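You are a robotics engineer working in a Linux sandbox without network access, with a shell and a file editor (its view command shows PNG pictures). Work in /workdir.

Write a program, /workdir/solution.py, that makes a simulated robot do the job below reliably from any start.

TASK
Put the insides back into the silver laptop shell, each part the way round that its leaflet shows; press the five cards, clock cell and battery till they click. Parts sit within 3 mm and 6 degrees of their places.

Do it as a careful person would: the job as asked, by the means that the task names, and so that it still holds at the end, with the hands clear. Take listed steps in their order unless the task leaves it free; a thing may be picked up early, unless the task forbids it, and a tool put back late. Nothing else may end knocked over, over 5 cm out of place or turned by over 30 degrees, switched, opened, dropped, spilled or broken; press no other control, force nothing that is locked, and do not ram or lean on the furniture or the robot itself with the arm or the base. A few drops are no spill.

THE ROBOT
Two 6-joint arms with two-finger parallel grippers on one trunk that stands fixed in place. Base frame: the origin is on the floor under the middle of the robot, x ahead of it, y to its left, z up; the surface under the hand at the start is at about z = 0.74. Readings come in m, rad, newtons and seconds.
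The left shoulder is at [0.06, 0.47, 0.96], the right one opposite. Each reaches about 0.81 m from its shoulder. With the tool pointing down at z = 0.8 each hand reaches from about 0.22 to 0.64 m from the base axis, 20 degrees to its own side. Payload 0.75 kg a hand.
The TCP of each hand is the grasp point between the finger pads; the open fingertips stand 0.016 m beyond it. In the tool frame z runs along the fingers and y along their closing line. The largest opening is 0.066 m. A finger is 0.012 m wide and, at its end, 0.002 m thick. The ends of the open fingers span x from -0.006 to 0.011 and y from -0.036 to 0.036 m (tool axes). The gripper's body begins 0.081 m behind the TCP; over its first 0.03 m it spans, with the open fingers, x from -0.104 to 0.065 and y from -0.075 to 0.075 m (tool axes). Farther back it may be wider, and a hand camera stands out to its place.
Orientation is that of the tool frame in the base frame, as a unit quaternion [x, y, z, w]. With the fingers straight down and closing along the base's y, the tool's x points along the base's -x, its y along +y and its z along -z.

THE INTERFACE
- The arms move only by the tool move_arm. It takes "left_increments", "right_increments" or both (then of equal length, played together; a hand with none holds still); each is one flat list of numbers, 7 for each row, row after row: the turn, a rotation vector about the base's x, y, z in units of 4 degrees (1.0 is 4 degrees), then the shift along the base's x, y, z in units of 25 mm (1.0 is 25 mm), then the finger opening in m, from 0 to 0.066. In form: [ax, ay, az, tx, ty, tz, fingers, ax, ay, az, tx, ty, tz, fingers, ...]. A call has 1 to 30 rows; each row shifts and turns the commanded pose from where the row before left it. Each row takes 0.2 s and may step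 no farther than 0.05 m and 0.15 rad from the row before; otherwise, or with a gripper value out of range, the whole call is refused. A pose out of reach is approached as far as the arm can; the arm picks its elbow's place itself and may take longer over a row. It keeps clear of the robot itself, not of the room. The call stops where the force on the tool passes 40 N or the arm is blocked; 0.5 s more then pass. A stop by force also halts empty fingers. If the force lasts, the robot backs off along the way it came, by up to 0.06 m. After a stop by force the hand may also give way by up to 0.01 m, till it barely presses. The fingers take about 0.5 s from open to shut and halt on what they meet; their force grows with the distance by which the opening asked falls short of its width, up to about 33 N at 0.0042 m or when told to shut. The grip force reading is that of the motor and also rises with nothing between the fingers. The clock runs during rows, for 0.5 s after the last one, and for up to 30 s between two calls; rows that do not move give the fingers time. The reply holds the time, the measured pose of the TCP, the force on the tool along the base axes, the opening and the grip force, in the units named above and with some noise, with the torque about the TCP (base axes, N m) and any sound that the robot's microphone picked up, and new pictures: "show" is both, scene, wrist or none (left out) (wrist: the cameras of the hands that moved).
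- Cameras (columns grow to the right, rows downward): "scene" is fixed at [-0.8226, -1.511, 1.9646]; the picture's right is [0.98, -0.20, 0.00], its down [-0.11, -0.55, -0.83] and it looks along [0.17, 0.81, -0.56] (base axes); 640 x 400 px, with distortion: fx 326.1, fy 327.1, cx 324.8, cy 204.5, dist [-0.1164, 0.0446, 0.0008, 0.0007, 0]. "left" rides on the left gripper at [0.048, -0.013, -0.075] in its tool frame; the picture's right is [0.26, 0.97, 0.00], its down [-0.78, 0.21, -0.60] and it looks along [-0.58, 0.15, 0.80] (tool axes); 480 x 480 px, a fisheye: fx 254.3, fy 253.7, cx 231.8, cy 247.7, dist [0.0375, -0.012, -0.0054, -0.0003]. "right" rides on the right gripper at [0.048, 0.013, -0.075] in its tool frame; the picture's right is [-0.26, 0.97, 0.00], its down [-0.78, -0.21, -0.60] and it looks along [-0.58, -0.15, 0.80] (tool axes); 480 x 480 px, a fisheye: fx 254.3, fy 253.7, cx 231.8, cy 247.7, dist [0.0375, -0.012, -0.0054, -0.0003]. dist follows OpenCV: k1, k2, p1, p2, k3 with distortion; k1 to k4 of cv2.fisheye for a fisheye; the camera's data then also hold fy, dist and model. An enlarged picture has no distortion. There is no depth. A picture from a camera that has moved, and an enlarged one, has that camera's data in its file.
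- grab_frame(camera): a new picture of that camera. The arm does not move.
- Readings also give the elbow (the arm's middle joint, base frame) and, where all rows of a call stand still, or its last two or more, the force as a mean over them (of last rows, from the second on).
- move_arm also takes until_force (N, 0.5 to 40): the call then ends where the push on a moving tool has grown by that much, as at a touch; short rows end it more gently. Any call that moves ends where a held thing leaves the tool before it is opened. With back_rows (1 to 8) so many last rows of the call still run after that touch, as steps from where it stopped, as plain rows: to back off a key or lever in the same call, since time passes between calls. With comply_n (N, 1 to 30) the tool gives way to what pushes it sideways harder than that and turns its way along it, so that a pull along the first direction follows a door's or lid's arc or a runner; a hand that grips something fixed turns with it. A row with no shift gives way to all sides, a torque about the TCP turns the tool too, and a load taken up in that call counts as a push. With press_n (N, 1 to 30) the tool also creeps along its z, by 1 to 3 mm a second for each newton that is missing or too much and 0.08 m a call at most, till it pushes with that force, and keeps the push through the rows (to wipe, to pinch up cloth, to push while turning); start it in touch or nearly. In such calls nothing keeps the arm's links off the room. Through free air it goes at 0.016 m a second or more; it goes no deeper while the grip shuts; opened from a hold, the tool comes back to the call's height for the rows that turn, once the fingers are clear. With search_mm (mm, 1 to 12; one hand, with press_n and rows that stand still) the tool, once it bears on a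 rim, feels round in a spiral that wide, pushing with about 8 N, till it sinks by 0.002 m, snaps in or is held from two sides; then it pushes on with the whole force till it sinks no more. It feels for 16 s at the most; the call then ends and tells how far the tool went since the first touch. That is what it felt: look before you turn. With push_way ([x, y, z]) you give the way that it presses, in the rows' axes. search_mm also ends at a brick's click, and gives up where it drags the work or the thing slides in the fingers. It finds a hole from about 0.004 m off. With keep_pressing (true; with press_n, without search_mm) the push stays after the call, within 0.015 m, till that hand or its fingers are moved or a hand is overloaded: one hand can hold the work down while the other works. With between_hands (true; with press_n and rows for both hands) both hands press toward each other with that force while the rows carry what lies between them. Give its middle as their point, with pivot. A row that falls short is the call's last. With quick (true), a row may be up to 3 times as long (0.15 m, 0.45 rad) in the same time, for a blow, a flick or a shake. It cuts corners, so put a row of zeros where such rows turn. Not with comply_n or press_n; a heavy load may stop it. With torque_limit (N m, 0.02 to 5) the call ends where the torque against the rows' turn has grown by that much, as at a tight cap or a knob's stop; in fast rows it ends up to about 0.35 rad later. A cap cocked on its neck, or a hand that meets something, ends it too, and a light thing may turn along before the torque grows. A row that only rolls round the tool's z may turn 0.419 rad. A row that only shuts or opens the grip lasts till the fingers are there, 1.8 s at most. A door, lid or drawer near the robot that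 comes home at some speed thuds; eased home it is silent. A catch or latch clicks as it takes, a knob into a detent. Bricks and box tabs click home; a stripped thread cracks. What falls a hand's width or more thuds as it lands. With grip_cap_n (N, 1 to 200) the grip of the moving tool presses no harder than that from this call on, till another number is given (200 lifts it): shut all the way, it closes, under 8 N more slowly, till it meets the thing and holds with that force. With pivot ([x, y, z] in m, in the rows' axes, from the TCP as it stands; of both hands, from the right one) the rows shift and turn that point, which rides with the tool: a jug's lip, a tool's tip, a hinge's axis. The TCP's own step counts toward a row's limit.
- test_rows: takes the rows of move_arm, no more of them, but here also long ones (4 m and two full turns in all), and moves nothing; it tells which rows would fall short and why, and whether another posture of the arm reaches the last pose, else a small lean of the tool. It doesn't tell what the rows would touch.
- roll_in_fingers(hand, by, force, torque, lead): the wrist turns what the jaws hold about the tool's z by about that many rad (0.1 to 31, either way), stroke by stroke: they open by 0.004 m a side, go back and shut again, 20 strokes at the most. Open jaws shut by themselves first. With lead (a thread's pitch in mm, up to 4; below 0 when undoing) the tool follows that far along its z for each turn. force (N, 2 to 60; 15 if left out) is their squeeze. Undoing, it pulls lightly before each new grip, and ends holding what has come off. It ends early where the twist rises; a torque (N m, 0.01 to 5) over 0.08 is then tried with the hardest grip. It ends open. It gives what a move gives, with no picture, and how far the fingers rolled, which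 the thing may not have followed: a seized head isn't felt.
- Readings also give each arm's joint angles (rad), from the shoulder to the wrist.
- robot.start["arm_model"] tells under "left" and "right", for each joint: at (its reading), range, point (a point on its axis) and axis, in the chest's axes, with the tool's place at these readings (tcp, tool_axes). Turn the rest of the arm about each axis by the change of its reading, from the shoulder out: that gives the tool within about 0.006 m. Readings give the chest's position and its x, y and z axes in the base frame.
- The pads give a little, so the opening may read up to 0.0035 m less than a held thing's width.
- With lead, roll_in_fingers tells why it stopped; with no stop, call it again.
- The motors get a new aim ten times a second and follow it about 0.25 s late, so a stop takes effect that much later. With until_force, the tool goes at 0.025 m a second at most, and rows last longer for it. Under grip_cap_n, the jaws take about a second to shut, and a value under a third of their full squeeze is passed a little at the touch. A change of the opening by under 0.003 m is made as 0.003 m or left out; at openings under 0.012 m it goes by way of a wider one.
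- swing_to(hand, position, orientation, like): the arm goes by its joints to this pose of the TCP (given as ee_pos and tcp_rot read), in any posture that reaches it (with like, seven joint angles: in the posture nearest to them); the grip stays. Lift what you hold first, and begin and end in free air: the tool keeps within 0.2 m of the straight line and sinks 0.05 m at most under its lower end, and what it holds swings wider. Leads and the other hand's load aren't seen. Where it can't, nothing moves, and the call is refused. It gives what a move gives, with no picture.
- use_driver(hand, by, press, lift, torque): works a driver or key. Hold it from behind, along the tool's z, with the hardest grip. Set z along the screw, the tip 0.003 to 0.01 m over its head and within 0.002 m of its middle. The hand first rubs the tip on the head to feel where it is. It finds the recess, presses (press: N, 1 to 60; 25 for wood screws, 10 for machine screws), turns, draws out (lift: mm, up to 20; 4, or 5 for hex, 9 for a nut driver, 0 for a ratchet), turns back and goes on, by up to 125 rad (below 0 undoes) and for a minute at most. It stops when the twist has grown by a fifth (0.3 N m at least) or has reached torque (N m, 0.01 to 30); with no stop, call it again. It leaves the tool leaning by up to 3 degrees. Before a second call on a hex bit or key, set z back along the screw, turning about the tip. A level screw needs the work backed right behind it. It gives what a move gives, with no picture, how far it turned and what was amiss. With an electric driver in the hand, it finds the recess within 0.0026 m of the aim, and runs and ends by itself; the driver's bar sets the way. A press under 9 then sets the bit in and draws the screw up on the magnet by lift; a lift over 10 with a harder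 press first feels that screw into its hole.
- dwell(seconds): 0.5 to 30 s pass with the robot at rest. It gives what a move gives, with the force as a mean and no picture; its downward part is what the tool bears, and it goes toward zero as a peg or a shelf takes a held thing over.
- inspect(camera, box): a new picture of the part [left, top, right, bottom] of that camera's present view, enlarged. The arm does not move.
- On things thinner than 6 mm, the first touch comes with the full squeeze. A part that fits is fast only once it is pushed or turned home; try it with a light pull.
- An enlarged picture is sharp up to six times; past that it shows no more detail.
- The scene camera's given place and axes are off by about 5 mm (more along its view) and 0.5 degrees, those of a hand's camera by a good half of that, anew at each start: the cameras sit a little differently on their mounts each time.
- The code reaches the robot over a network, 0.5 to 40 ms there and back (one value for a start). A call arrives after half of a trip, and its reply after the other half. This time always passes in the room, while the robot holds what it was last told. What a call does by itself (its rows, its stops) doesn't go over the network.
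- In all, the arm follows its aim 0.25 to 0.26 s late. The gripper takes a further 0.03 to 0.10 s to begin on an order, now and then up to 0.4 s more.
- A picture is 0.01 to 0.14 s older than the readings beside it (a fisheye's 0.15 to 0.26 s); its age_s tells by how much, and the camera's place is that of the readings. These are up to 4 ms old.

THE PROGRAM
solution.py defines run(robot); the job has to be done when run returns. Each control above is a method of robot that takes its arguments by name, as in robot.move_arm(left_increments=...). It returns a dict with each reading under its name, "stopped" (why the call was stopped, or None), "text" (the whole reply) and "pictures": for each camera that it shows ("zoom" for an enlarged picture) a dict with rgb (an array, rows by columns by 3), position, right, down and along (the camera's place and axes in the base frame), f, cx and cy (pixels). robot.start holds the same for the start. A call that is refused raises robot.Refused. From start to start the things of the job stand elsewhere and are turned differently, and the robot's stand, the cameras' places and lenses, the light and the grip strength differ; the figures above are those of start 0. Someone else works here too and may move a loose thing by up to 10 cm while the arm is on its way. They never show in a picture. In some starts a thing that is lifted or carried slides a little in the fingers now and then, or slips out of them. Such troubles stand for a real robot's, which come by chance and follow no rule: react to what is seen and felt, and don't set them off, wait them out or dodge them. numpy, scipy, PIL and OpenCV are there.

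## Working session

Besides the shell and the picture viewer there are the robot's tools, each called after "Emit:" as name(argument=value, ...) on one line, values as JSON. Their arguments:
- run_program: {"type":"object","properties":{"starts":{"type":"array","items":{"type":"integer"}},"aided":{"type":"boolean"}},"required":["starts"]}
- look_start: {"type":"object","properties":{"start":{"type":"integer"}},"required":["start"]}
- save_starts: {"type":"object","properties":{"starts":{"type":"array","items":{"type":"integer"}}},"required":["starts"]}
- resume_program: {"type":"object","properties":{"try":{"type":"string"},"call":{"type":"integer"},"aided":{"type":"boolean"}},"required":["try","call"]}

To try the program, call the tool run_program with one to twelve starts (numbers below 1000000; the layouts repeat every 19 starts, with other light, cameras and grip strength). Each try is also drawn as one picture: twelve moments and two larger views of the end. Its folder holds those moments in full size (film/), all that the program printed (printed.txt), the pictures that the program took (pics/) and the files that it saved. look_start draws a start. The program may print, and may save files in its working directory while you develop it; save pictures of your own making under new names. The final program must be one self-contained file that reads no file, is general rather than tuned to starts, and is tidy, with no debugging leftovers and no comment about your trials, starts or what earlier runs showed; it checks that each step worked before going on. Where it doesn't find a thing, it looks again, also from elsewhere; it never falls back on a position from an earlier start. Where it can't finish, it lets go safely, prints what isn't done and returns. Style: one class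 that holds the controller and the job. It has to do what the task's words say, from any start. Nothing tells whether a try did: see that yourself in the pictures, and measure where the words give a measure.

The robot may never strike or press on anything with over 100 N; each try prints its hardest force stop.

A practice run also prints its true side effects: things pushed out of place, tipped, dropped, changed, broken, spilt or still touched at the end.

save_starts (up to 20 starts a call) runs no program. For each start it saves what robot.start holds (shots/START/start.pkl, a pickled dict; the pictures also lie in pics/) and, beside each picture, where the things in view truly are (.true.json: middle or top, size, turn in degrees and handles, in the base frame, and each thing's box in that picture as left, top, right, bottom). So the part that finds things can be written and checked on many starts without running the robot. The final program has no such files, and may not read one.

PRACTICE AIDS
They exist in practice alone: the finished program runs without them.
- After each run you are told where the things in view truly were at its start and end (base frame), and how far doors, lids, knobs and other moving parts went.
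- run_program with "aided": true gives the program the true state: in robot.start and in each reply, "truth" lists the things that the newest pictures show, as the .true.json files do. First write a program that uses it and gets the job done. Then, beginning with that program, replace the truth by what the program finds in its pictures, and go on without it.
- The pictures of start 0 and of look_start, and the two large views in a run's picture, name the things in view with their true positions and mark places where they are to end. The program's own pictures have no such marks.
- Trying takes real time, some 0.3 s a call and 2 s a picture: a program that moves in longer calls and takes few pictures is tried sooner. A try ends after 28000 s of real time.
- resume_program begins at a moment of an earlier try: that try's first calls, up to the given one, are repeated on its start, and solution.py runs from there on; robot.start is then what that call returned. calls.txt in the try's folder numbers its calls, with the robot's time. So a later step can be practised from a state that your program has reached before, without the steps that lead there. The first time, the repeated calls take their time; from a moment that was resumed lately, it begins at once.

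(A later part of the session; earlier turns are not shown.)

```bash
cd /workdir; ls; ls runs | tail -30; wc -l src/*; cat dev/lg.sh
```

```text
__pycache__
dev
pics
runs
shots
solution.py
src
src_048
start0
048_start5
048_start7
049_start7
050_start7
051_start0
052_start5
052_start7
053_start2
053_start4
053_start6
053_start8
054_start13
054_start14
054_start15
054_start16
054_start17
054_start18
054_start19
054_start2
054_start4
054_start6
055_start2
055_start4
056_start10
056_start11
056_start12
056_start3
056_start6
056_start8
056_start9
   144 src/a_geom.py
   338 src/b_models.py
   278 src/c_vision.py
   221 src/m_motion.py
   102 src/n_look.py
   108 src/o_find.py
    85 src/p_plan.py
   273 src/q_handle.py
   196 src/r_plates.py
    83 src/z_job.py
  1828 total
# condensed log
grep -v -e '  fit ' -e '   lower' -e '   hop' -e ' > pick' -e ' > insert' -e '> spot' -e pinch -e STATE -e follow_shell -e 'put_down' -e 'heard: snap' -e 'SETBACK' "/workdir/runs/$1/log.txt" | grep -v -P 'route \S+ c[0-4]\.\d .*lean\S+ $' | awk '{k=$0; sub(/^[0-9]+/,"",k); gsub(/[0-9]/,"",k); if(k!=l || $0!~/TEXT/) print; l=k}' | cut -c1-${2:-130}
```

```bash
cd /workdir; cat src/a_geom.py src/b_models.py
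```

```text
from contextlib import suppress
from functools import cache
from heapq import heappop, heappush
from itertools import pairwise, product
from types import SimpleNamespace

import cv2
import numpy as np
from numpy.lib.stride_tricks import sliding_window_view
from scipy.ndimage import gaussian_filter1d
from scipy.optimize import least_squares
from scipy.spatial.transform import Rotation

MM = 1e-3
DEG = np.pi / 180
UP = np.array([0., 0., 1.])


def turn(vector):
    return cv2.Rodrigues(np.asarray(vector, float))[0]


def turn_vector(matrix):
    return Rotation.from_matrix(matrix[:3, :3]).as_rotvec()


def pose(position=(0, 0, 0), rotation=None):
    matrix = np.eye(4)
    matrix[:3, 3] = position
    if rotation is not None:
        matrix[:3, :3] = rotation
    return matrix


def flat(x, y, z, yaw=0.):
    return pose((x, y, z), turn(UP * yaw))


def inverse(matrix):
    return pose(-matrix[:3, 3] @ matrix[:3, :3], matrix[:3, :3].T)


def apply(matrix, points):
    """Points moved by a pose, or by each of many poses."""
    origin = matrix[:3, 3] if matrix.ndim == 2 else matrix[..., None, :3, 3]
    return np.asarray(points) @ np.swapaxes(matrix[..., :3, :3], -1, -2) + origin


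def shifted(matrix, shift):
    return pose(matrix[:3, 3] + shift, matrix[:3, :3])


def nudged(matrix, step):
    """The pose moved by a shift and a turn about its own origin, both in the outer axes."""
    return pose(matrix[:3, 3] + step[:3], turn(step[3:]) @ matrix[:3, :3])


def squared(matrix):
    """A pose rid of the rounding errors of many products."""
    return pose(matrix[:3, 3], turn(turn_vector(matrix)))


def difference(goal, start):
    return np.r_[goal[:3, 3] - start[:3, 3], turn_vector(goal[:3, :3] @ start[:3, :3].T)]


def yaw_of(matrix):
    return np.arctan2(matrix[1, 0] - matrix[0, 1], matrix[0, 0] + matrix[1, 1])


def wrap(angle):
    return (angle + np.pi) % (2 * np.pi) - np.pi


def norm(vector):
    return np.linalg.norm(vector, axis=-1)


def unit(vector):
    return vector / np.maximum(norm(vector), 1e-12)[..., None]


def tool_axes(heading, lean=0., roll=0.):
    """Tool rotation: fingers down, leaning toward `heading`, closing across it."""
    return turn(UP * heading) @ turn([0, -lean, 0]) @ turn([roll, 0, 0]) @ np.diag([-1., 1., -1.])


# Arm geometry. Joint angles are those of the right arm; the left arm's are mirrored on reading.
HANDS = ('left', 'right')
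SHOULDER = {'left': np.array([.06, .47, .96]), 'right': np.array([.06, -.47, .96])}
MIRROR = {'left': np.array([-1, 1, 1, -1, 1, -1]), 'right': np.ones(6)}
UPPER_ARM, CRANK, FOREARM, HAND = np.hypot(.3, .06), np.arctan2(.06, .3), .3, .1995
LOW = np.array([-1.9, -1.815, CRANK + .23, -2.5, .18, -3.054])
HIGH = np.array([1.9, 1.222, 3.107, 2.5, 2.199, 3.054])
FLANGE = np.array([[0., 0, 1], [0, 1, 0], [-1, 0, 0]])


def forward(hand, q):
    """Tool pose and Jacobian at the joint angles q."""
    waist = turn([0, 0, q[0]])
    elbow = SHOULDER[hand] + UPPER_ARM * waist @ [np.sin(q[1] + CRANK), 0, np.cos(q[1] + CRANK)]
    forearm = waist @ turn([0, q[1] + q[2] - np.pi / 2, 0])
    wrist = elbow + FOREARM * forearm[:, 0]
    palm = forearm @ turn([q[3], 0, 0]) @ turn([0, q[4], 0])
    tcp = wrist + HAND * palm[:, 0]
    axes = np.array([UP, waist[:, 1], waist[:, 1], forearm[:, 0], palm[:, 1], palm[:, 0]])
    points = np.array([SHOULDER[hand], SHOULDER[hand], elbow, wrist, wrist, wrist])
    jacobian = np.vstack([np.cross(axes, tcp - points).T, axes.T])
    return pose(tcp, palm @ turn([q[5], 0, 0]) @ FLANGE), jacobian


def backward(hand, tool, near=None):
    """Joint angles of one or many tool poses, with the wrist bent down (or as at `near`); NaN beyond reach."""
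    x, y, z = np.moveaxis(tool[..., :3, 3] - HAND * tool[..., :3, 2] - SHOULDER[hand], -1, 0)
    bend = (x * x + y * y + z * z - UPPER_ARM ** 2 - FOREARM ** 2) / (2 * UPPER_ARM * FOREARM)
    bend = np.arccos(np.where(np.abs(bend) <= 1, bend, np.nan))
    waist = np.arctan2(y, x)
    upper = np.arctan2(np.hypot(x, y), z) - np.arctan2(FOREARM * np.sin(bend), UPPER_ARM + FOREARM * np.cos(bend))
    along = np.stack([np.sin(upper + bend) * np.cos(waist), np.sin(upper + bend) * np.sin(waist), np.cos(upper + bend)], -1)
    across = np.stack([-np.sin(waist), np.cos(waist), 0 * waist], -1)
    rest = np.stack([along, across, np.cross(along, across)], -2) @ tool[..., :3, :3] @ FLANGE.T
    q = np.stack([waist, upper - CRANK, bend + CRANK, np.arctan2(rest[..., 1, 0], -rest[..., 2, 0]),
                  np.arccos(np.clip(rest[..., 0, 0], -1, 1)), np.arctan2(rest[..., 0, 1], rest[..., 0, 2])], -1)
    if near is not None and abs(wrap(q[3] - near[3])) > np.pi / 2 and q[4] + near[4] < .8:
        q[3:] = wrap(q[3] + np.pi), -q[4], wrap(q[5] + np.pi)
    return q


def leeway(q):
    """How far joint angles stay from their limits and from a stretched elbow or wrist; negative beyond."""
    return np.nan_to_num(np.minimum(q - LOW, HIGH - q).min(-1), nan=-1)


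STIFFNESS = np.array([43., 265, 227, 78, 37, 10.4])


def slack(hand, q):
    """Where the joints' aims lie from their angles: the sag, and half the width of the friction band."""
    tool, jacobian = forward(hand, q)
    lever = np.cross(tool[:3, 2], jacobian[3:].T)[:, 2]
    forearm = np.sin(q[1] + q[2])
    shoulder = 15 * np.sin(q[1] + CRANK) + 12 * forearm + 5 * lever[1]
    sag = -np.array([0, shoulder, 10 * forearm + 3 * lever[2], 0, 4 * lever[4], 0])
    return sag * 1e-3, np.array([3.8, 1.5 + .44 * abs(shoulder), 5, 1.5, 1, 4]) * 1e-3
# What the things look like: upright prisms, in mm, each in its own frame with z = 0 at its underside.
COLOURS = {
    'soot': (27, 27, 26), 'black': (58, 58, 57), 'grey': (127, 125, 123), 'silver': (159, 155, 148), 'steel': (162, 167, 169),
    'metal': (182, 181, 174), 'chrome': (211, 208, 203), 'white': (228, 227, 223), 'cream': (224, 220, 196),
    'brass': (160, 156, 132), 'tan': (125, 110, 95), 'gold': (175, 150, 85), 'yellow': (232, 193, 62), 'copper': (165, 101, 60), 'red': (152, 78, 75),
    'rose': (161, 71, 92), 'pink': (209, 154, 161), 'green': (68, 115, 76), 'blue': (70, 101, 142), 'mat': (82, 115, 142)}


def prism(points, low, high, colour):
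    return [SimpleNamespace(outline=np.array(points, float) * MM, low=low * MM, high=high * MM, colour=colour)]


def box(x, y, length, width, low, high, colour, radius=0):
    angles = (np.arange(4)[:, None] + ([.1, .5, .9] if radius else [.5])).ravel() * np.pi / 2
    rays = np.c_[np.cos(angles), np.sin(angles)]
    return prism((x, y) + np.sign(rays) * (length / 2 - radius, width / 2 - radius) + rays * radius, low, high, colour)


def oval(x, y, length, width, low, high, colour):
    angles = np.arange(24) * np.pi / 12
    return prism(np.c_[x + np.cos(angles) * length / 2, y + np.sin(angles) * width / 2], low, high, colour)


def disc(x, y, diameter, low, high, colour):
    return oval(x, y, diameter, diameter, low, high, colour)


def bar(start, end, width, low, high, colour):
    along = unit(np.subtract(end, start, dtype=float)) * width / 2
    across = np.array([-along[1], along[0]])
    return prism([start - across, end - across, end + across, start + across], low, high, colour)


def pocket(x, y, length, width, arm, thick, low, high, colour):
    """Four corner brackets round an opening."""
    return join(box(x + i * (length + thick - arm) / 2, y + j * (width + thick) / 2, arm + thick, thick, low, high, colour)
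                + box(x + i * (length + thick) / 2, y + j * (width - arm) / 2, thick, arm, low, high, colour)
                for i in SIDES for j in SIDES)


def moved(solids, place):
    return join(prism(apply(place, level(solid, 0))[:, :2] / MM, *(place[2, 3] + np.array([solid.low, solid.high])) / MM, solid.colour)
                for solid in solids)


def join(groups):
    return [solid for group in groups for solid in group]


SIDES = (-1, 1)
SHAPES = {
    'shell': (
        box(0, 0, 370, 245, 1, 4, 'silver')
        + box(0, 121.3, 370, 2.4, 4, 15.5, 'steel') + box(-183.8, 0, 2.4, 245, 4, 15.5, 'steel')
        + box(-28, -121.3, 314, 2.4, 4, 15.5, 'steel') + box(165, -121.3, 40, 2.4, 4, 15.5, 'steel')
        + box(183.8, 94.7, 2.4, 55.6, 4, 15.5, 'steel')
        + join(disc(x, y, 8, 4, 7.8, 'black') + disc(x, y, 4.8, 7.8, 7.8, 'gold') for x, y in (
            (-88, 58.8), (-30, 31.8), (43, 58.8), (27, 21.8), (-40.1, -35.2), (27, -66.2), (-40.1, -88.2), (-88, -110.2)))
        + join(disc(x, y, 8, 4, 7.8, 'black') + disc(x, y, 3.4, 7.8, 13, 'gold') for x, y in ((-88, -8.2), (43, -110.2)))
        + join(disc(-105, y, 3.5, 4, 14.7, 'gold') for y in (54.8, 8.8))
        + join(box(i * 162.5, 96.1, 36.8, 38.6, 4, 9.8, 'black') + pocket(i * 122, 96, 25.2, 39.2, 6, 2.1, 4, 9.4, 'black')
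               + join(disc(i * 151, 96.1 + j * 12, 3.3, 9.8, 15.5, 'gold') for j in SIDES) for i in SIDES)
        + pocket(0, 94.8, 205.4, 45.3, 10, 2.1, 4, 12.3, 'black') + box(50, 70.1, 25.3, 3.7, 4, 11.8, 'black')
        + pocket(-143, -66.2, 71.2, 101.2, 10, 2.3, 4, 9.5, 'black') + box(-143, -12.5, 40, 5.8, 4, 10.8, 'black')
        + pocket(92, -92.1, 61.2, 43.2, 6, 2.2, 4, 8.3, 'black')
        + pocket(164, -92.1, 27.2, 43.2, 6, 2.2, 4, 8.3, 'black')
        + pocket(136.6, -108.2, 13.3, 17.3, 3.2, 2, 4, 8.7, 'black')
        + join(box(118.1, 1.9 + j * 64.8, 123.4, 2.3, 4, 11.2, 'black') + box(63, 1.9 + j * 64.8, 14, 2.3, 11.2, 17.5, 'black')
               + box(63, 1.9 + j * 62.5, 14, 7, 17.5, 19, 'metal') for j in SIDES)
        + box(54.2, 1.9, 4.4, 43.7, 4, 13.6, 'black')),
    'board': (
        box(0, -.1, 145, 183, 0, 1.8, 'blue') + box(0, 0, 26, 26, 1.8, 16, 'soot')
        + join(disc(x, y, 9.1, 1.8, 1.8, 'copper') + disc(x, y, 4.6, 1.8, 1.8, 'blue') for x, y in ((-65.5, 17.2), (65.5, -85)))
        + box(-35.5, 57.4, 42.2, 42.2, 1.8, 5.1, 'rose') + pocket(-35.5, 57.4, 36.2, 36.2, 5.2, 2.2, 5.1, 7.2, 'rose')
        + join(disc(-35.5, 57.4 + j * 27, 8, 1.8, 8.2, 'grey') + disc(-35.5, 57.4 + j * 27, 2.8, 8.2, 15, 'grey') for j in SIDES)
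        + join(box(x, y, length - 5, width - 5, 1.8, 5.1, 'black') + pocket(x, y, length + .8, width + .8, 3.9, 2.3, 1.8, 7.9, 'cream')
               + box(x - length / 2 - 2.6, y, 4.4, width - 9, 1.8, 5.6, 'white') for x, y, length, width in (
                   (6.7, 57.4, 22, 42), (49.8, 47.5, 30, 68), (49.8, -40.8, 30, 68), (-41.5, -16.8, 30, 27), (-41.5, -63, 26, 22)))
        + disc(2.7, -63, 25.3, 1.8, 4.5, 'cream') + box(2.7, -63, 3.8, 11.8, 4.5, 4.5, 'gold')
        + join(disc(2.7 + i * 8.3, -63 + j * 8.3, 2.4, 4.5, 7.5, 'cream') for i in SIDES for j in SIDES)
        + join(box(x, y, 6.8, 6.8, 1.8, 5.1, 'grey') for x, y in ((-65.5, 63.5), (-65.5, 51.5), (-65.5, 39.5), (-47.5, 17.3)))),
    'chip': (
        box(0, 0, 34.8, 34.8, 0, 1.4, 'green') + box(0, 0, 12.5, 11, 1.4, 1.6, 'grey') + box(-1, 14, 16, 5, 1.4, 1.4, 'black')
        + box(-4, -15.2, 3, 3, 1.4, 1.4, 'white') + prism([(-16.7, 16.7), (-16.7, 14.2), (-14.2, 16.7)], 1.4, 1.4, 'gold')),
    'memory': (
        box(0, 0, 30, 68, 0, 1.4, 'green') + box(-13.3, 0, 3, 63, 1.4, 1.4, 'gold')
        + join(box(3, j * y, 13.8, 12, 1.4, 2.8, 'black') for y in (8, 24) for j in SIDES) + box(4, 0, 9.1, 34.2, 2.8, 2.8, 'white')),
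    'storage': (
        box(0, 0, 22, 42, 0, 1.4, 'black') + box(-9.3, 0, 3, 37, 1.4, 1.4, 'gold')
        + box(2, 0, 14, 36, 1.4, 3, 'black') + box(2, 0, 10.1, 33.1, 3, 3, 'white')),
    'modem': (
        box(0, 0, 26, 22, 0, 1.4, 'red') + box(-11.3, 0, 3, 17, 1.4, 1.4, 'gold')
        + box(2, 0, 18, 16, 1.4, 3, 'black') + box(2, 0, 14.1, 13.2, 3, 3, 'white')),
    'radio': (
        box(0, 0, 30, 27, 0, 1.4, 'green') + box(-13.3, 0, 3, 22, 1.4, 1.4, 'gold') + box(2, 0, 21.8, 20.8, 1.4, 3, 'chrome')),
    'cell': disc(0, 0, 20, 0, 3.2, 'metal'),
    'blower': (
        box(0, 0, 60, 60, 0, 10, 'black', 5) + disc(-2, 0, 17.3, 10, 10, 'white') + box(-27, 0, 5, 50.4, 10, 10, 'yellow')),
    'reader': (
        box(0, 0, 60, 42, 0, 1.4, 'green') + box(0, -4, 53.8, 32.8, 1.4, 8, 'chrome') + box(12, 16.8, 22, 4.8, 1.4, 4.4, 'cream')
        + join(box(x, -4, 4.8, 13.8, 8, 8, 'black') for x in (-16, 0, 16))),
    'port': (
        box(0, 0, 26, 42, 0, 1.4, 'green') + box(-9, 0, 4, 16, 1.4, 4.2, 'cream')
        + join(box(5, j * 10, 15, 14, 1.4, 8, 'chrome') for j in SIDES)),
    'jack': box(0, 0, 12, 16, 0, 14.4, 'yellow', 1) + box(0, -5, 9, 3.9, 15, 15, 'black'),
    'speaker': box(0, 0, 24, 38, 0, 11.4, 'black', 3.3) + box(0, 0, 9.1, 19.1, 12.3, 12.3, 'chrome', 4.4),
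    'hinge': (
        box(0, 0, 34, 38, 0, 2, 'brass', 3) + join(disc(-10, j * 12, 5, 2, 2, 'black') for j in SIDES)
        + box(1.5, 0, 15, 7.8, 9, 9, 'tan') + box(3, 0, 3.8, 11.8, 2, 12.6, 'brass') + box(12, 0, 5.3, 11.3, 6, 51.9, 'steel')),
    'caddy': (
        box(0, 0, 70, 100, 0, 9, 'black') + box(0, -2, 69, 95.2, 9.4, 9.4, 'chrome') + box(0, 48, 36, 3.2, 9, 9, 'gold')
        + disc(0, 31, 15.7, 9.4, 9.4, 'grey') + disc(0, 31, 12.8, 9.4, 9.4, 'chrome') + box(0, -12, 56, 58, 9.4, 9.4, 'white')),
    'drive': (
        box(1.3, 0, 126, 125.5, 0, 13, 'steel') + box(-63, 0, 2.8, 128, 0, 13.5, 'black') + box(3.4, 0, 62, 46, 13, 13, 'white')),
    'upright caddy': box(-.3, 0, 8.8, 100, 0, 70, 'black') + box(4.4, -2, .6, 95.2, .5, 69.5, 'chrome'),
    'upright drive': box(0, 0, 13, 125.5, 0, 126, 'steel') + box(0, 0, 13.5, 128, 126, 128.7, 'black'),
    'battery': (
        box(0, 0, 204, 44.3, 0, 16, 'black', 4) + box(-24.2, 0, 84.3, 28.2, 18, 18, 'white') + box(50.8, -18, 26, 5.2, 18, 18, 'yellow')),
    'pipe': (
        box(-59, -1, 15, 60, 0, 11.5, 'copper') + box(56, 0, 28, 28, 7.5, 10.5, 'copper') + box(56, 0, 13.7, 66, 10.5, 11.8, 'steel')
        + join(disc(56, j * 27, 4.4, 11.8, 11.8, 'black') for j in SIDES)
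        + join(bar(start, end, 7.7, 11.5, 14.2, 'copper') for start, end in pairwise(
            ((-59, -30.4), (-59, 20.8), (-51, 28), (-.6, 28), (9.1, 21.3), (23.1, 4.1), (34, 0), (69, 0))))),
}
FINGER = MM * np.array([(5, .2, 0), (-5, .2, 0), (5, 2, 0), (-5, 2, 0), (-40, 9, -95), (-40, 46, -95), (23, 9, -95), (23, 46, -95)])


def fingers(tip, gap, margin=0.):
    """The corners of both fingers."""
    grown = (FINGER[:, None] + margin * np.array([(1, 1, 1), (1, -1, 1), (-1, -1, 1), (-1, 1, 1)])).reshape(-1, 3)
    return [apply(tip, (grown + (0, gap / 2, 0)) * (1, side, 1)) for side in SIDES]


def finger_skin():
    """Points on the surface of one finger, close together at its end."""
    rings = []
    for depth in (0, 2, 5, 9, 14, 20, 28, 38, 50, 62, 80):
        across = np.linspace(-5 - .37 * depth, 5 + .19 * depth + 4 * (depth > 40), 7)
        inner, outer = .2 + .1 * depth, 2 + .45 * depth
        rings += [(x, y, -depth) for x in across for y in (inner, outer)] + [(x, (inner + outer) / 2, -depth) for x in across[[0, -1]]]
    return MM * np.array(rings)


SKIN = finger_skin()
BODY = MM * np.array([(x, y, z) for x in np.linspace(-107, 62, 7) for y in np.linspace(-75, 75, 5) for z in (-97, -127)])


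def gripper(gap):
    return np.vstack([(SKIN + (0, gap / 2, 0)) * (1, side, 1) for side in SIDES] + [BODY])


def clearance(points, things, most=.012):
    """The least distance, up to `most`, from each set of points to the things."""
    flat_points = points.reshape(-1, 3)
    least = np.full(len(flat_points), most)
    for thing in things:
        hull = apply(thing.pose, corners(thing.solids))
        near = np.flatnonzero(np.all((flat_points < hull.max(0) + most) & (flat_points > hull.min(0) - (most, most, 1)), 1))
        local = apply(inverse(thing.pose), flat_points[near])
        for solid in thing.solids if len(near) else []:
            close = np.all((local[:, :2] > solid.outline.min(0) - most) & (local[:, :2] < solid.outline.max(0) + most), 1)
            close &= local[:, 2] < solid.high + most
            normals = unit(np.roll(solid.outline, -1, 0) - solid.outline) @ [[0, -1], [1, 0]]
            aside = (local[close, :2] @ normals.T - (solid.outline * normals).sum(1)).max(1)
            least[near[close]] = np.minimum(least[near[close]], np.maximum(aside, local[close, 2] - solid.high))
    return least.reshape(points.shape[:-1]).min(-1)


# The leaflet's steps: each part, what it sits on, and its place there (x, y, z in mm, turn in degrees).
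STEPS = (
    ('blower', 'shell', -128, 31.8, 4, 0), ('jack', 'shell', 136.6, -108.2, 4, 0), ('board', 'shell', -22.5, -25.3, 7.8, 0),
    ('chip', 'board', -35.5, 57.4, 5.6, 0), ('pipe', 'board', -91.5, 57.4, -2, 0),
    ('memory', 'board', 49.8, 47.5, 5.1, 0), ('memory', 'board', 49.8, -40.8, 5.1, 0), ('cell', 'board', 2.7, -63, 4.5, 0),
    ('modem', 'board', -41.5, -63, 5.1, 0), ('radio', 'board', -41.5, -16.8, 5.1, 0), ('storage', 'board', 6.7, 57.4, 5.1, 0),
    ('port', 'shell', 164, -92.1, 4, 0), ('reader', 'shell', 92, -92.1, 4, 0),
    ('caddy', 'shell', -143, -66.2, 4, 0), ('drive', 'shell', 120.7, 1.9, 4, 180),
    ('speaker', 'shell', -122, 96, 4, 0), ('speaker', 'shell', 122, 96, 4, 0), ('battery', 'shell', 0, 94.8, 4, 0),
    ('hinge', 'shell', -161, 96.1, 9.8, 180), ('hinge', 'shell', 161, 96.1, 9.8, 0))
CARDS = ('memory', 'storage', 'modem', 'radio')
THIN = (*CARDS, 'chip', 'cell')
CLICKING = (*CARDS, 'cell', 'battery')
UNDER = {**dict.fromkeys(THIN, ['board']), 'pipe': ['blower', 'chip']}
EQUAL_TURNS = {'speaker': (0, 180), 'cell': range(0, 360, 15)}
PEDESTAL = .0135

# The two hinges differ only in the mottling of their plates: this is the right one's less the left one's, along one side, 2 mm a cell.
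MOTTLING = np.array([[int(digit) - 4 for digit in row] for row in (
    '344344346434445', '223344357643456', '654465324653335', '555564113653213', '235455125564334')])

# Where to pinch each part: x, y, the closing line's direction, the width there, the fingertips' height, and a cost.
PINCHES = {
    'blower': [(0, y, 0, 60, 3, abs(y) / 20) for y in (-10, 0, 10)] + [(x, 0, 90, 60, 3, abs(x) / 20) for x in (-10, 0, 10)],
    'jack': [(0, 0, 0, 12, 6.5, 0), (0, 0, 90, 16, 6.5, .2)],
    'board': [(0, 0, 0, 26, 5, 0), (0, 0, 90, 26, 5, 0)],
    'chip': [(0, 0, 0, 34.8, -.6, 0), (0, 0, 90, 34.8, -.6, .2)],
    'pipe': [(-20, 28, 90, 7.7, 9.5, .2), (-10, 28, 90, 7.7, 9.5, 0), (16, 12.7, 39, 7.7, 9.5, .3)],
    'memory': [(0, y, 0, 30, -.3, abs(y) / 20) for y in (-12, 0, 12)],
    'storage': [(0, 0, 0, 22, -.3, .6), (0, 0, 90, 42, -.3, 0)],
    'modem': [(0, 0, 0, 26, -.3, .6), (0, 0, 90, 22, -.3, 0)],
    'radio': [(0, 0, 0, 30, -.3, .6), (0, 0, 90, 27, -.3, 0)],
    'cell': [(0, 0, direction, 20, .3, 0) for direction in range(0, 180, 30)],
    'port': [(5, 0, 90, 34, 2.5, 0), (5, -10, 0, 15, 4.6, .8), (5, 10, 0, 15, 4.6, .8)],
    'reader': [(0, -4, 0, 53.8, 2.5, .2), (-8, -4, 90, 32.8, 2.5, 0)],
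    'speaker': [(0, 0, 0, 24, 4, 0), (0, 0, 90, 38, 6, .1), (0, 0, 0, 24, 6, .2)],
    'battery': [(x, 0, 90, 44, z, abs(x) / 20 + (z < 7)) for x in (-20, -10, 0, 10, 20) for z in (2, 9.5)],
    'hinge': [(12, 0, 0, 6, 25, 0), (12, 0, 90, 12, 25, .2)],
    'upright caddy': [(0, 0, 0, 9.4, 48, 0)],
    'upright drive': [(0, 0, 0, 13, 104, 0)],
}
TOWING = {'battery': [(x, 0, 90, 44, 9.5, .5) for x in (-90, -70, -45, 45, 70, 90)]}

# The squeeze in N, the height of what guides a part into its place, and how far above its place it may be let go.
HANDLING = {kind: SimpleNamespace(squeeze=squeeze, rim=rim * MM, drop=drop * MM) for kinds, squeeze, rim, drop in (
    (CARDS, 12, 2.8, 1.6), (['chip'], 12, 1.8, 1.2), (['cell'], 10, 3, 1.3), (['blower'], 20, 10.7, 0), (['board'], 200, 5.2, 0),
    (['pipe'], 20, 6, 0), (['jack', 'port', 'reader'], 15, 4.7, 0), (['speaker'], 25, 5.7, 0), (['hinge'], 15, 5.7, 0),
    (['battery'], 200, 8.3, 4.5), (['upright caddy'], 200, 5.5, 0), (['upright drive'], 200, 7.2, 0)) for kind in kinds}


def footprint(solids, spacing=.008):
    """Points all over the underside of a shape's hull."""
    hull = cv2.convexHull(np.float32(corners(solids)[:, :2]))
    rim = [np.linspace(a, b, int(norm(b - a) / spacing * 2) + 1, endpoint=False) for a, b in pairwise([*hull[:, 0], hull[0, 0]])]
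    inner = [(x, y) for x in np.arange(-.12, .12, spacing) for y in np.arange(-.12, .12, spacing)
             if cv2.pointPolygonTest(hull, (x, y), False) > 0]
    return np.pad(np.vstack([*rim, inner]), ((0, 0), (0, 1)))


def ways(kind, tips, widths, costs, rough=False):
    """Grips in a part's own frame: fingertip poses, widths, costs and the points of the just opened gripper."""
    points = [apply(tip, gripper(width + 3 * MM)) + UP * HANDLING[kind].drop for tip, width in zip(tips, widths)]
    return SimpleNamespace(tips=np.array(tips), widths=np.array(widths), costs=np.array(costs), points=np.array(points),
                           rough=np.full(len(tips), rough))


@cache
def grips(kind, rough=False):
    """All ways to pinch a part. Rough ones may be askew to its sides, too flat for the camera or, to tow it, far off its middle."""
    found, pinches, askew = [], PINCHES[kind] + TOWING.get(kind, []) * rough, (-30, -15, 0, 15, 30) if rough else (0,)
    pad = MM * np.array([(x, 0, -depth) for x in np.linspace(-5, 5, 21) for depth in np.arange(0, 3, .5)])
    for (x, y, direction, width, height, cost), skew, side, lean in product(pinches, askew, SIDES, range(-36, 55 if rough else 37, 6)):
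        top = max(solid.high for solid in SHAPES[kind] if cv2.pointPolygonTest(np.float32(solid.outline), (x * MM, y * MM), True) > -.004)
        axes = tool_axes((direction + skew + 90 * side) * DEG, lean * DEG)
        points = pad @ axes.T
        z = height * MM - points[:, 2].min()
        middle = points[points[:, 2] + z < top].mean(0)
        width = width / np.cos(skew * DEG) + 14 * abs(np.tan(skew * DEG))
        found.append((pose((x * MM - middle[0], y * MM - middle[1], z), axes), width * MM, cost + (lean / 50) ** 2 + abs(skew) / 10))
    room = clearance(ways(kind, *zip(*found)).points, [SimpleNamespace(solids=SHAPES[kind], pose=np.eye(4))])
    return ways(kind, *zip(*(way for way, free in zip(found, room) if free > .3 * MM and way[1] < .062)), rough)


# The caddy and the drive are wider than the fingers open. Each is pushed till its foot, its +x end, meets the shell, is tipped up
# there, taken by its faces, set on its foot at a slant some way short of its place, lowered, and nudged home.
PLATES = {'caddy': MM * np.array([70, 100, 9.4]), 'drive': MM * np.array([128.7, 127, 13.2])}
SHORT = {'caddy': .0065, 'drive': .026}
SLANT = 45 * DEG
GYRATION = .6


def tipped(kind, angle):
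    """A plate tipped up about the lower edge of its foot."""
    foot = flat(PLATES[kind][0] / 2, 0, 0)
    return foot @ pose(rotation=turn([0, angle, 0])) @ inverse(foot)


def upright(kind):
    """The frame of a plate's upright shape in its own."""
    return pose(PLATES[kind] * (.5, 0, .5), turn([0, -np.pi / 2, 0]))


def halves(kind, side):
    """Half a plate's length and width when it is pushed toward one of its four sides, and the opening to push it with."""
    length, width = PLATES[kind][side % 2] / 2, PLATES[kind][1 - side % 2] / 2
    return length, width, np.minimum(2 * width - .018, .066)


@cache
def pushers(kind, heights, shut):
    """Poses of fingertips that push along x on a plate's edge at x = 0, some mm above its underside, and their costs.
    Open fingers push side by side, shut ones with the back of one of them."""
    tips, costs, ridges = [], [], np.linspace(FINGER[[2, 3]], FINGER[[7, 5]], 200).reshape(-1, 3)
    for height, heading, lean in product(heights, np.radians((90, -90) if shut else (0, 180)), range(-24, 49, 12)):
        axes = tool_axes(heading, lean * DEG)
        points = np.vstack([ridges, ridges * (1, -1, 1)]) @ axes.T
        z = height * MM - points[:, 2].min()
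        points = points[points[:, 2] + z < PLATES[kind][2]]
        tips.append(pose((-points[:, 0].max(), -points[:, 1].mean(), z), axes))
        costs.append(((lean - 12 * np.cos(heading)) / 30) ** 2 + (height - heights[0]) / 2)
    return np.array(tips), np.array(costs)


def lever_point(kind, angle, height):
    """Where a point on a plate's rear end gets to when the plate is tipped up with its foot against a stop."""
    length, _, thickness = PLATES[kind]
    return apply(tipped(kind, angle), (-length / 2, 0, height)) - (thickness * np.sin(angle), 0, 0)


@cache
def levers(kind, step):
    """Ways for the open fingers to tip a plate up by the pad of one of them, the tool rolling along for part of the way."""
    paths, costs = [], []
    for side, lean, follow in product(SIDES, (0, 15, 30, -15), (50, 40, 30)):
        paths.append([])
        for angle in np.radians(np.arange(0, 91, step)):
            axes = turn([0, min(angle, follow * DEG) - 14 * DEG, 0]) @ tool_axes(side * np.pi / 2, lean * DEG)
            point = lever_point(kind, angle, .003 + .005 * abs(np.sin(lean * DEG)))
            paths[-1].append(pose(point - side * axes[:, 1] * .033, axes))
        costs.append(abs(lean) / 20 + (50 - follow) / 10)
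    return np.array(paths), np.array(costs)


def twist(starts, ends):
    """The steady motion between places (x + i y, yaw) in the plane: the way in the mover's own axes, and the turn."""
    angle = wrap((ends - starts)[..., 1].real)
    return (ends - starts)[..., 0] * np.exp(-1j * (starts[..., 1] + angle / 2)) / np.sinc(angle / 2 / np.pi), angle


def glide(start, way, angle, shares):
    """The positions and headings, as complex numbers, at shares of a steady motion."""
    way, angle = way[..., None] * shares, angle[..., None] * shares
    return start[0] + way * np.exp(1j * (start[1] + angle / 2)) * np.sinc(angle / 2 / np.pi), np.exp(1j * (start[1] + angle))


def level_poses(positions, headings, z):
    matrices = np.tile(flat(0, 0, z), (len(positions), 1, 1))
    for column, values in ((0, headings), (1, 1j * headings), (3, positions)):
        matrices[:, 0, column], matrices[:, 1, column] = values.real, values.imag
    return matrices


def thrust(kind, way, angle):
    """How to push a plate through steady motions: toward which side, where across it, and how near that comes to slipping."""
    side = np.rint(np.angle(way) / np.pi * 2).astype(int) % 4
    way = way / 1j ** side + 1e-9
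    length, width, gap = halves(kind, side)
    across = -(GYRATION * (length ** 2 + width ** 2) * angle + length * way.imag) / way.real
    play = width - gap / 2 - .007
    return side, np.clip(across, -play, play), np.maximum(np.abs(way.imag / way.real) / .5, np.abs(across) / (width - .012))
```

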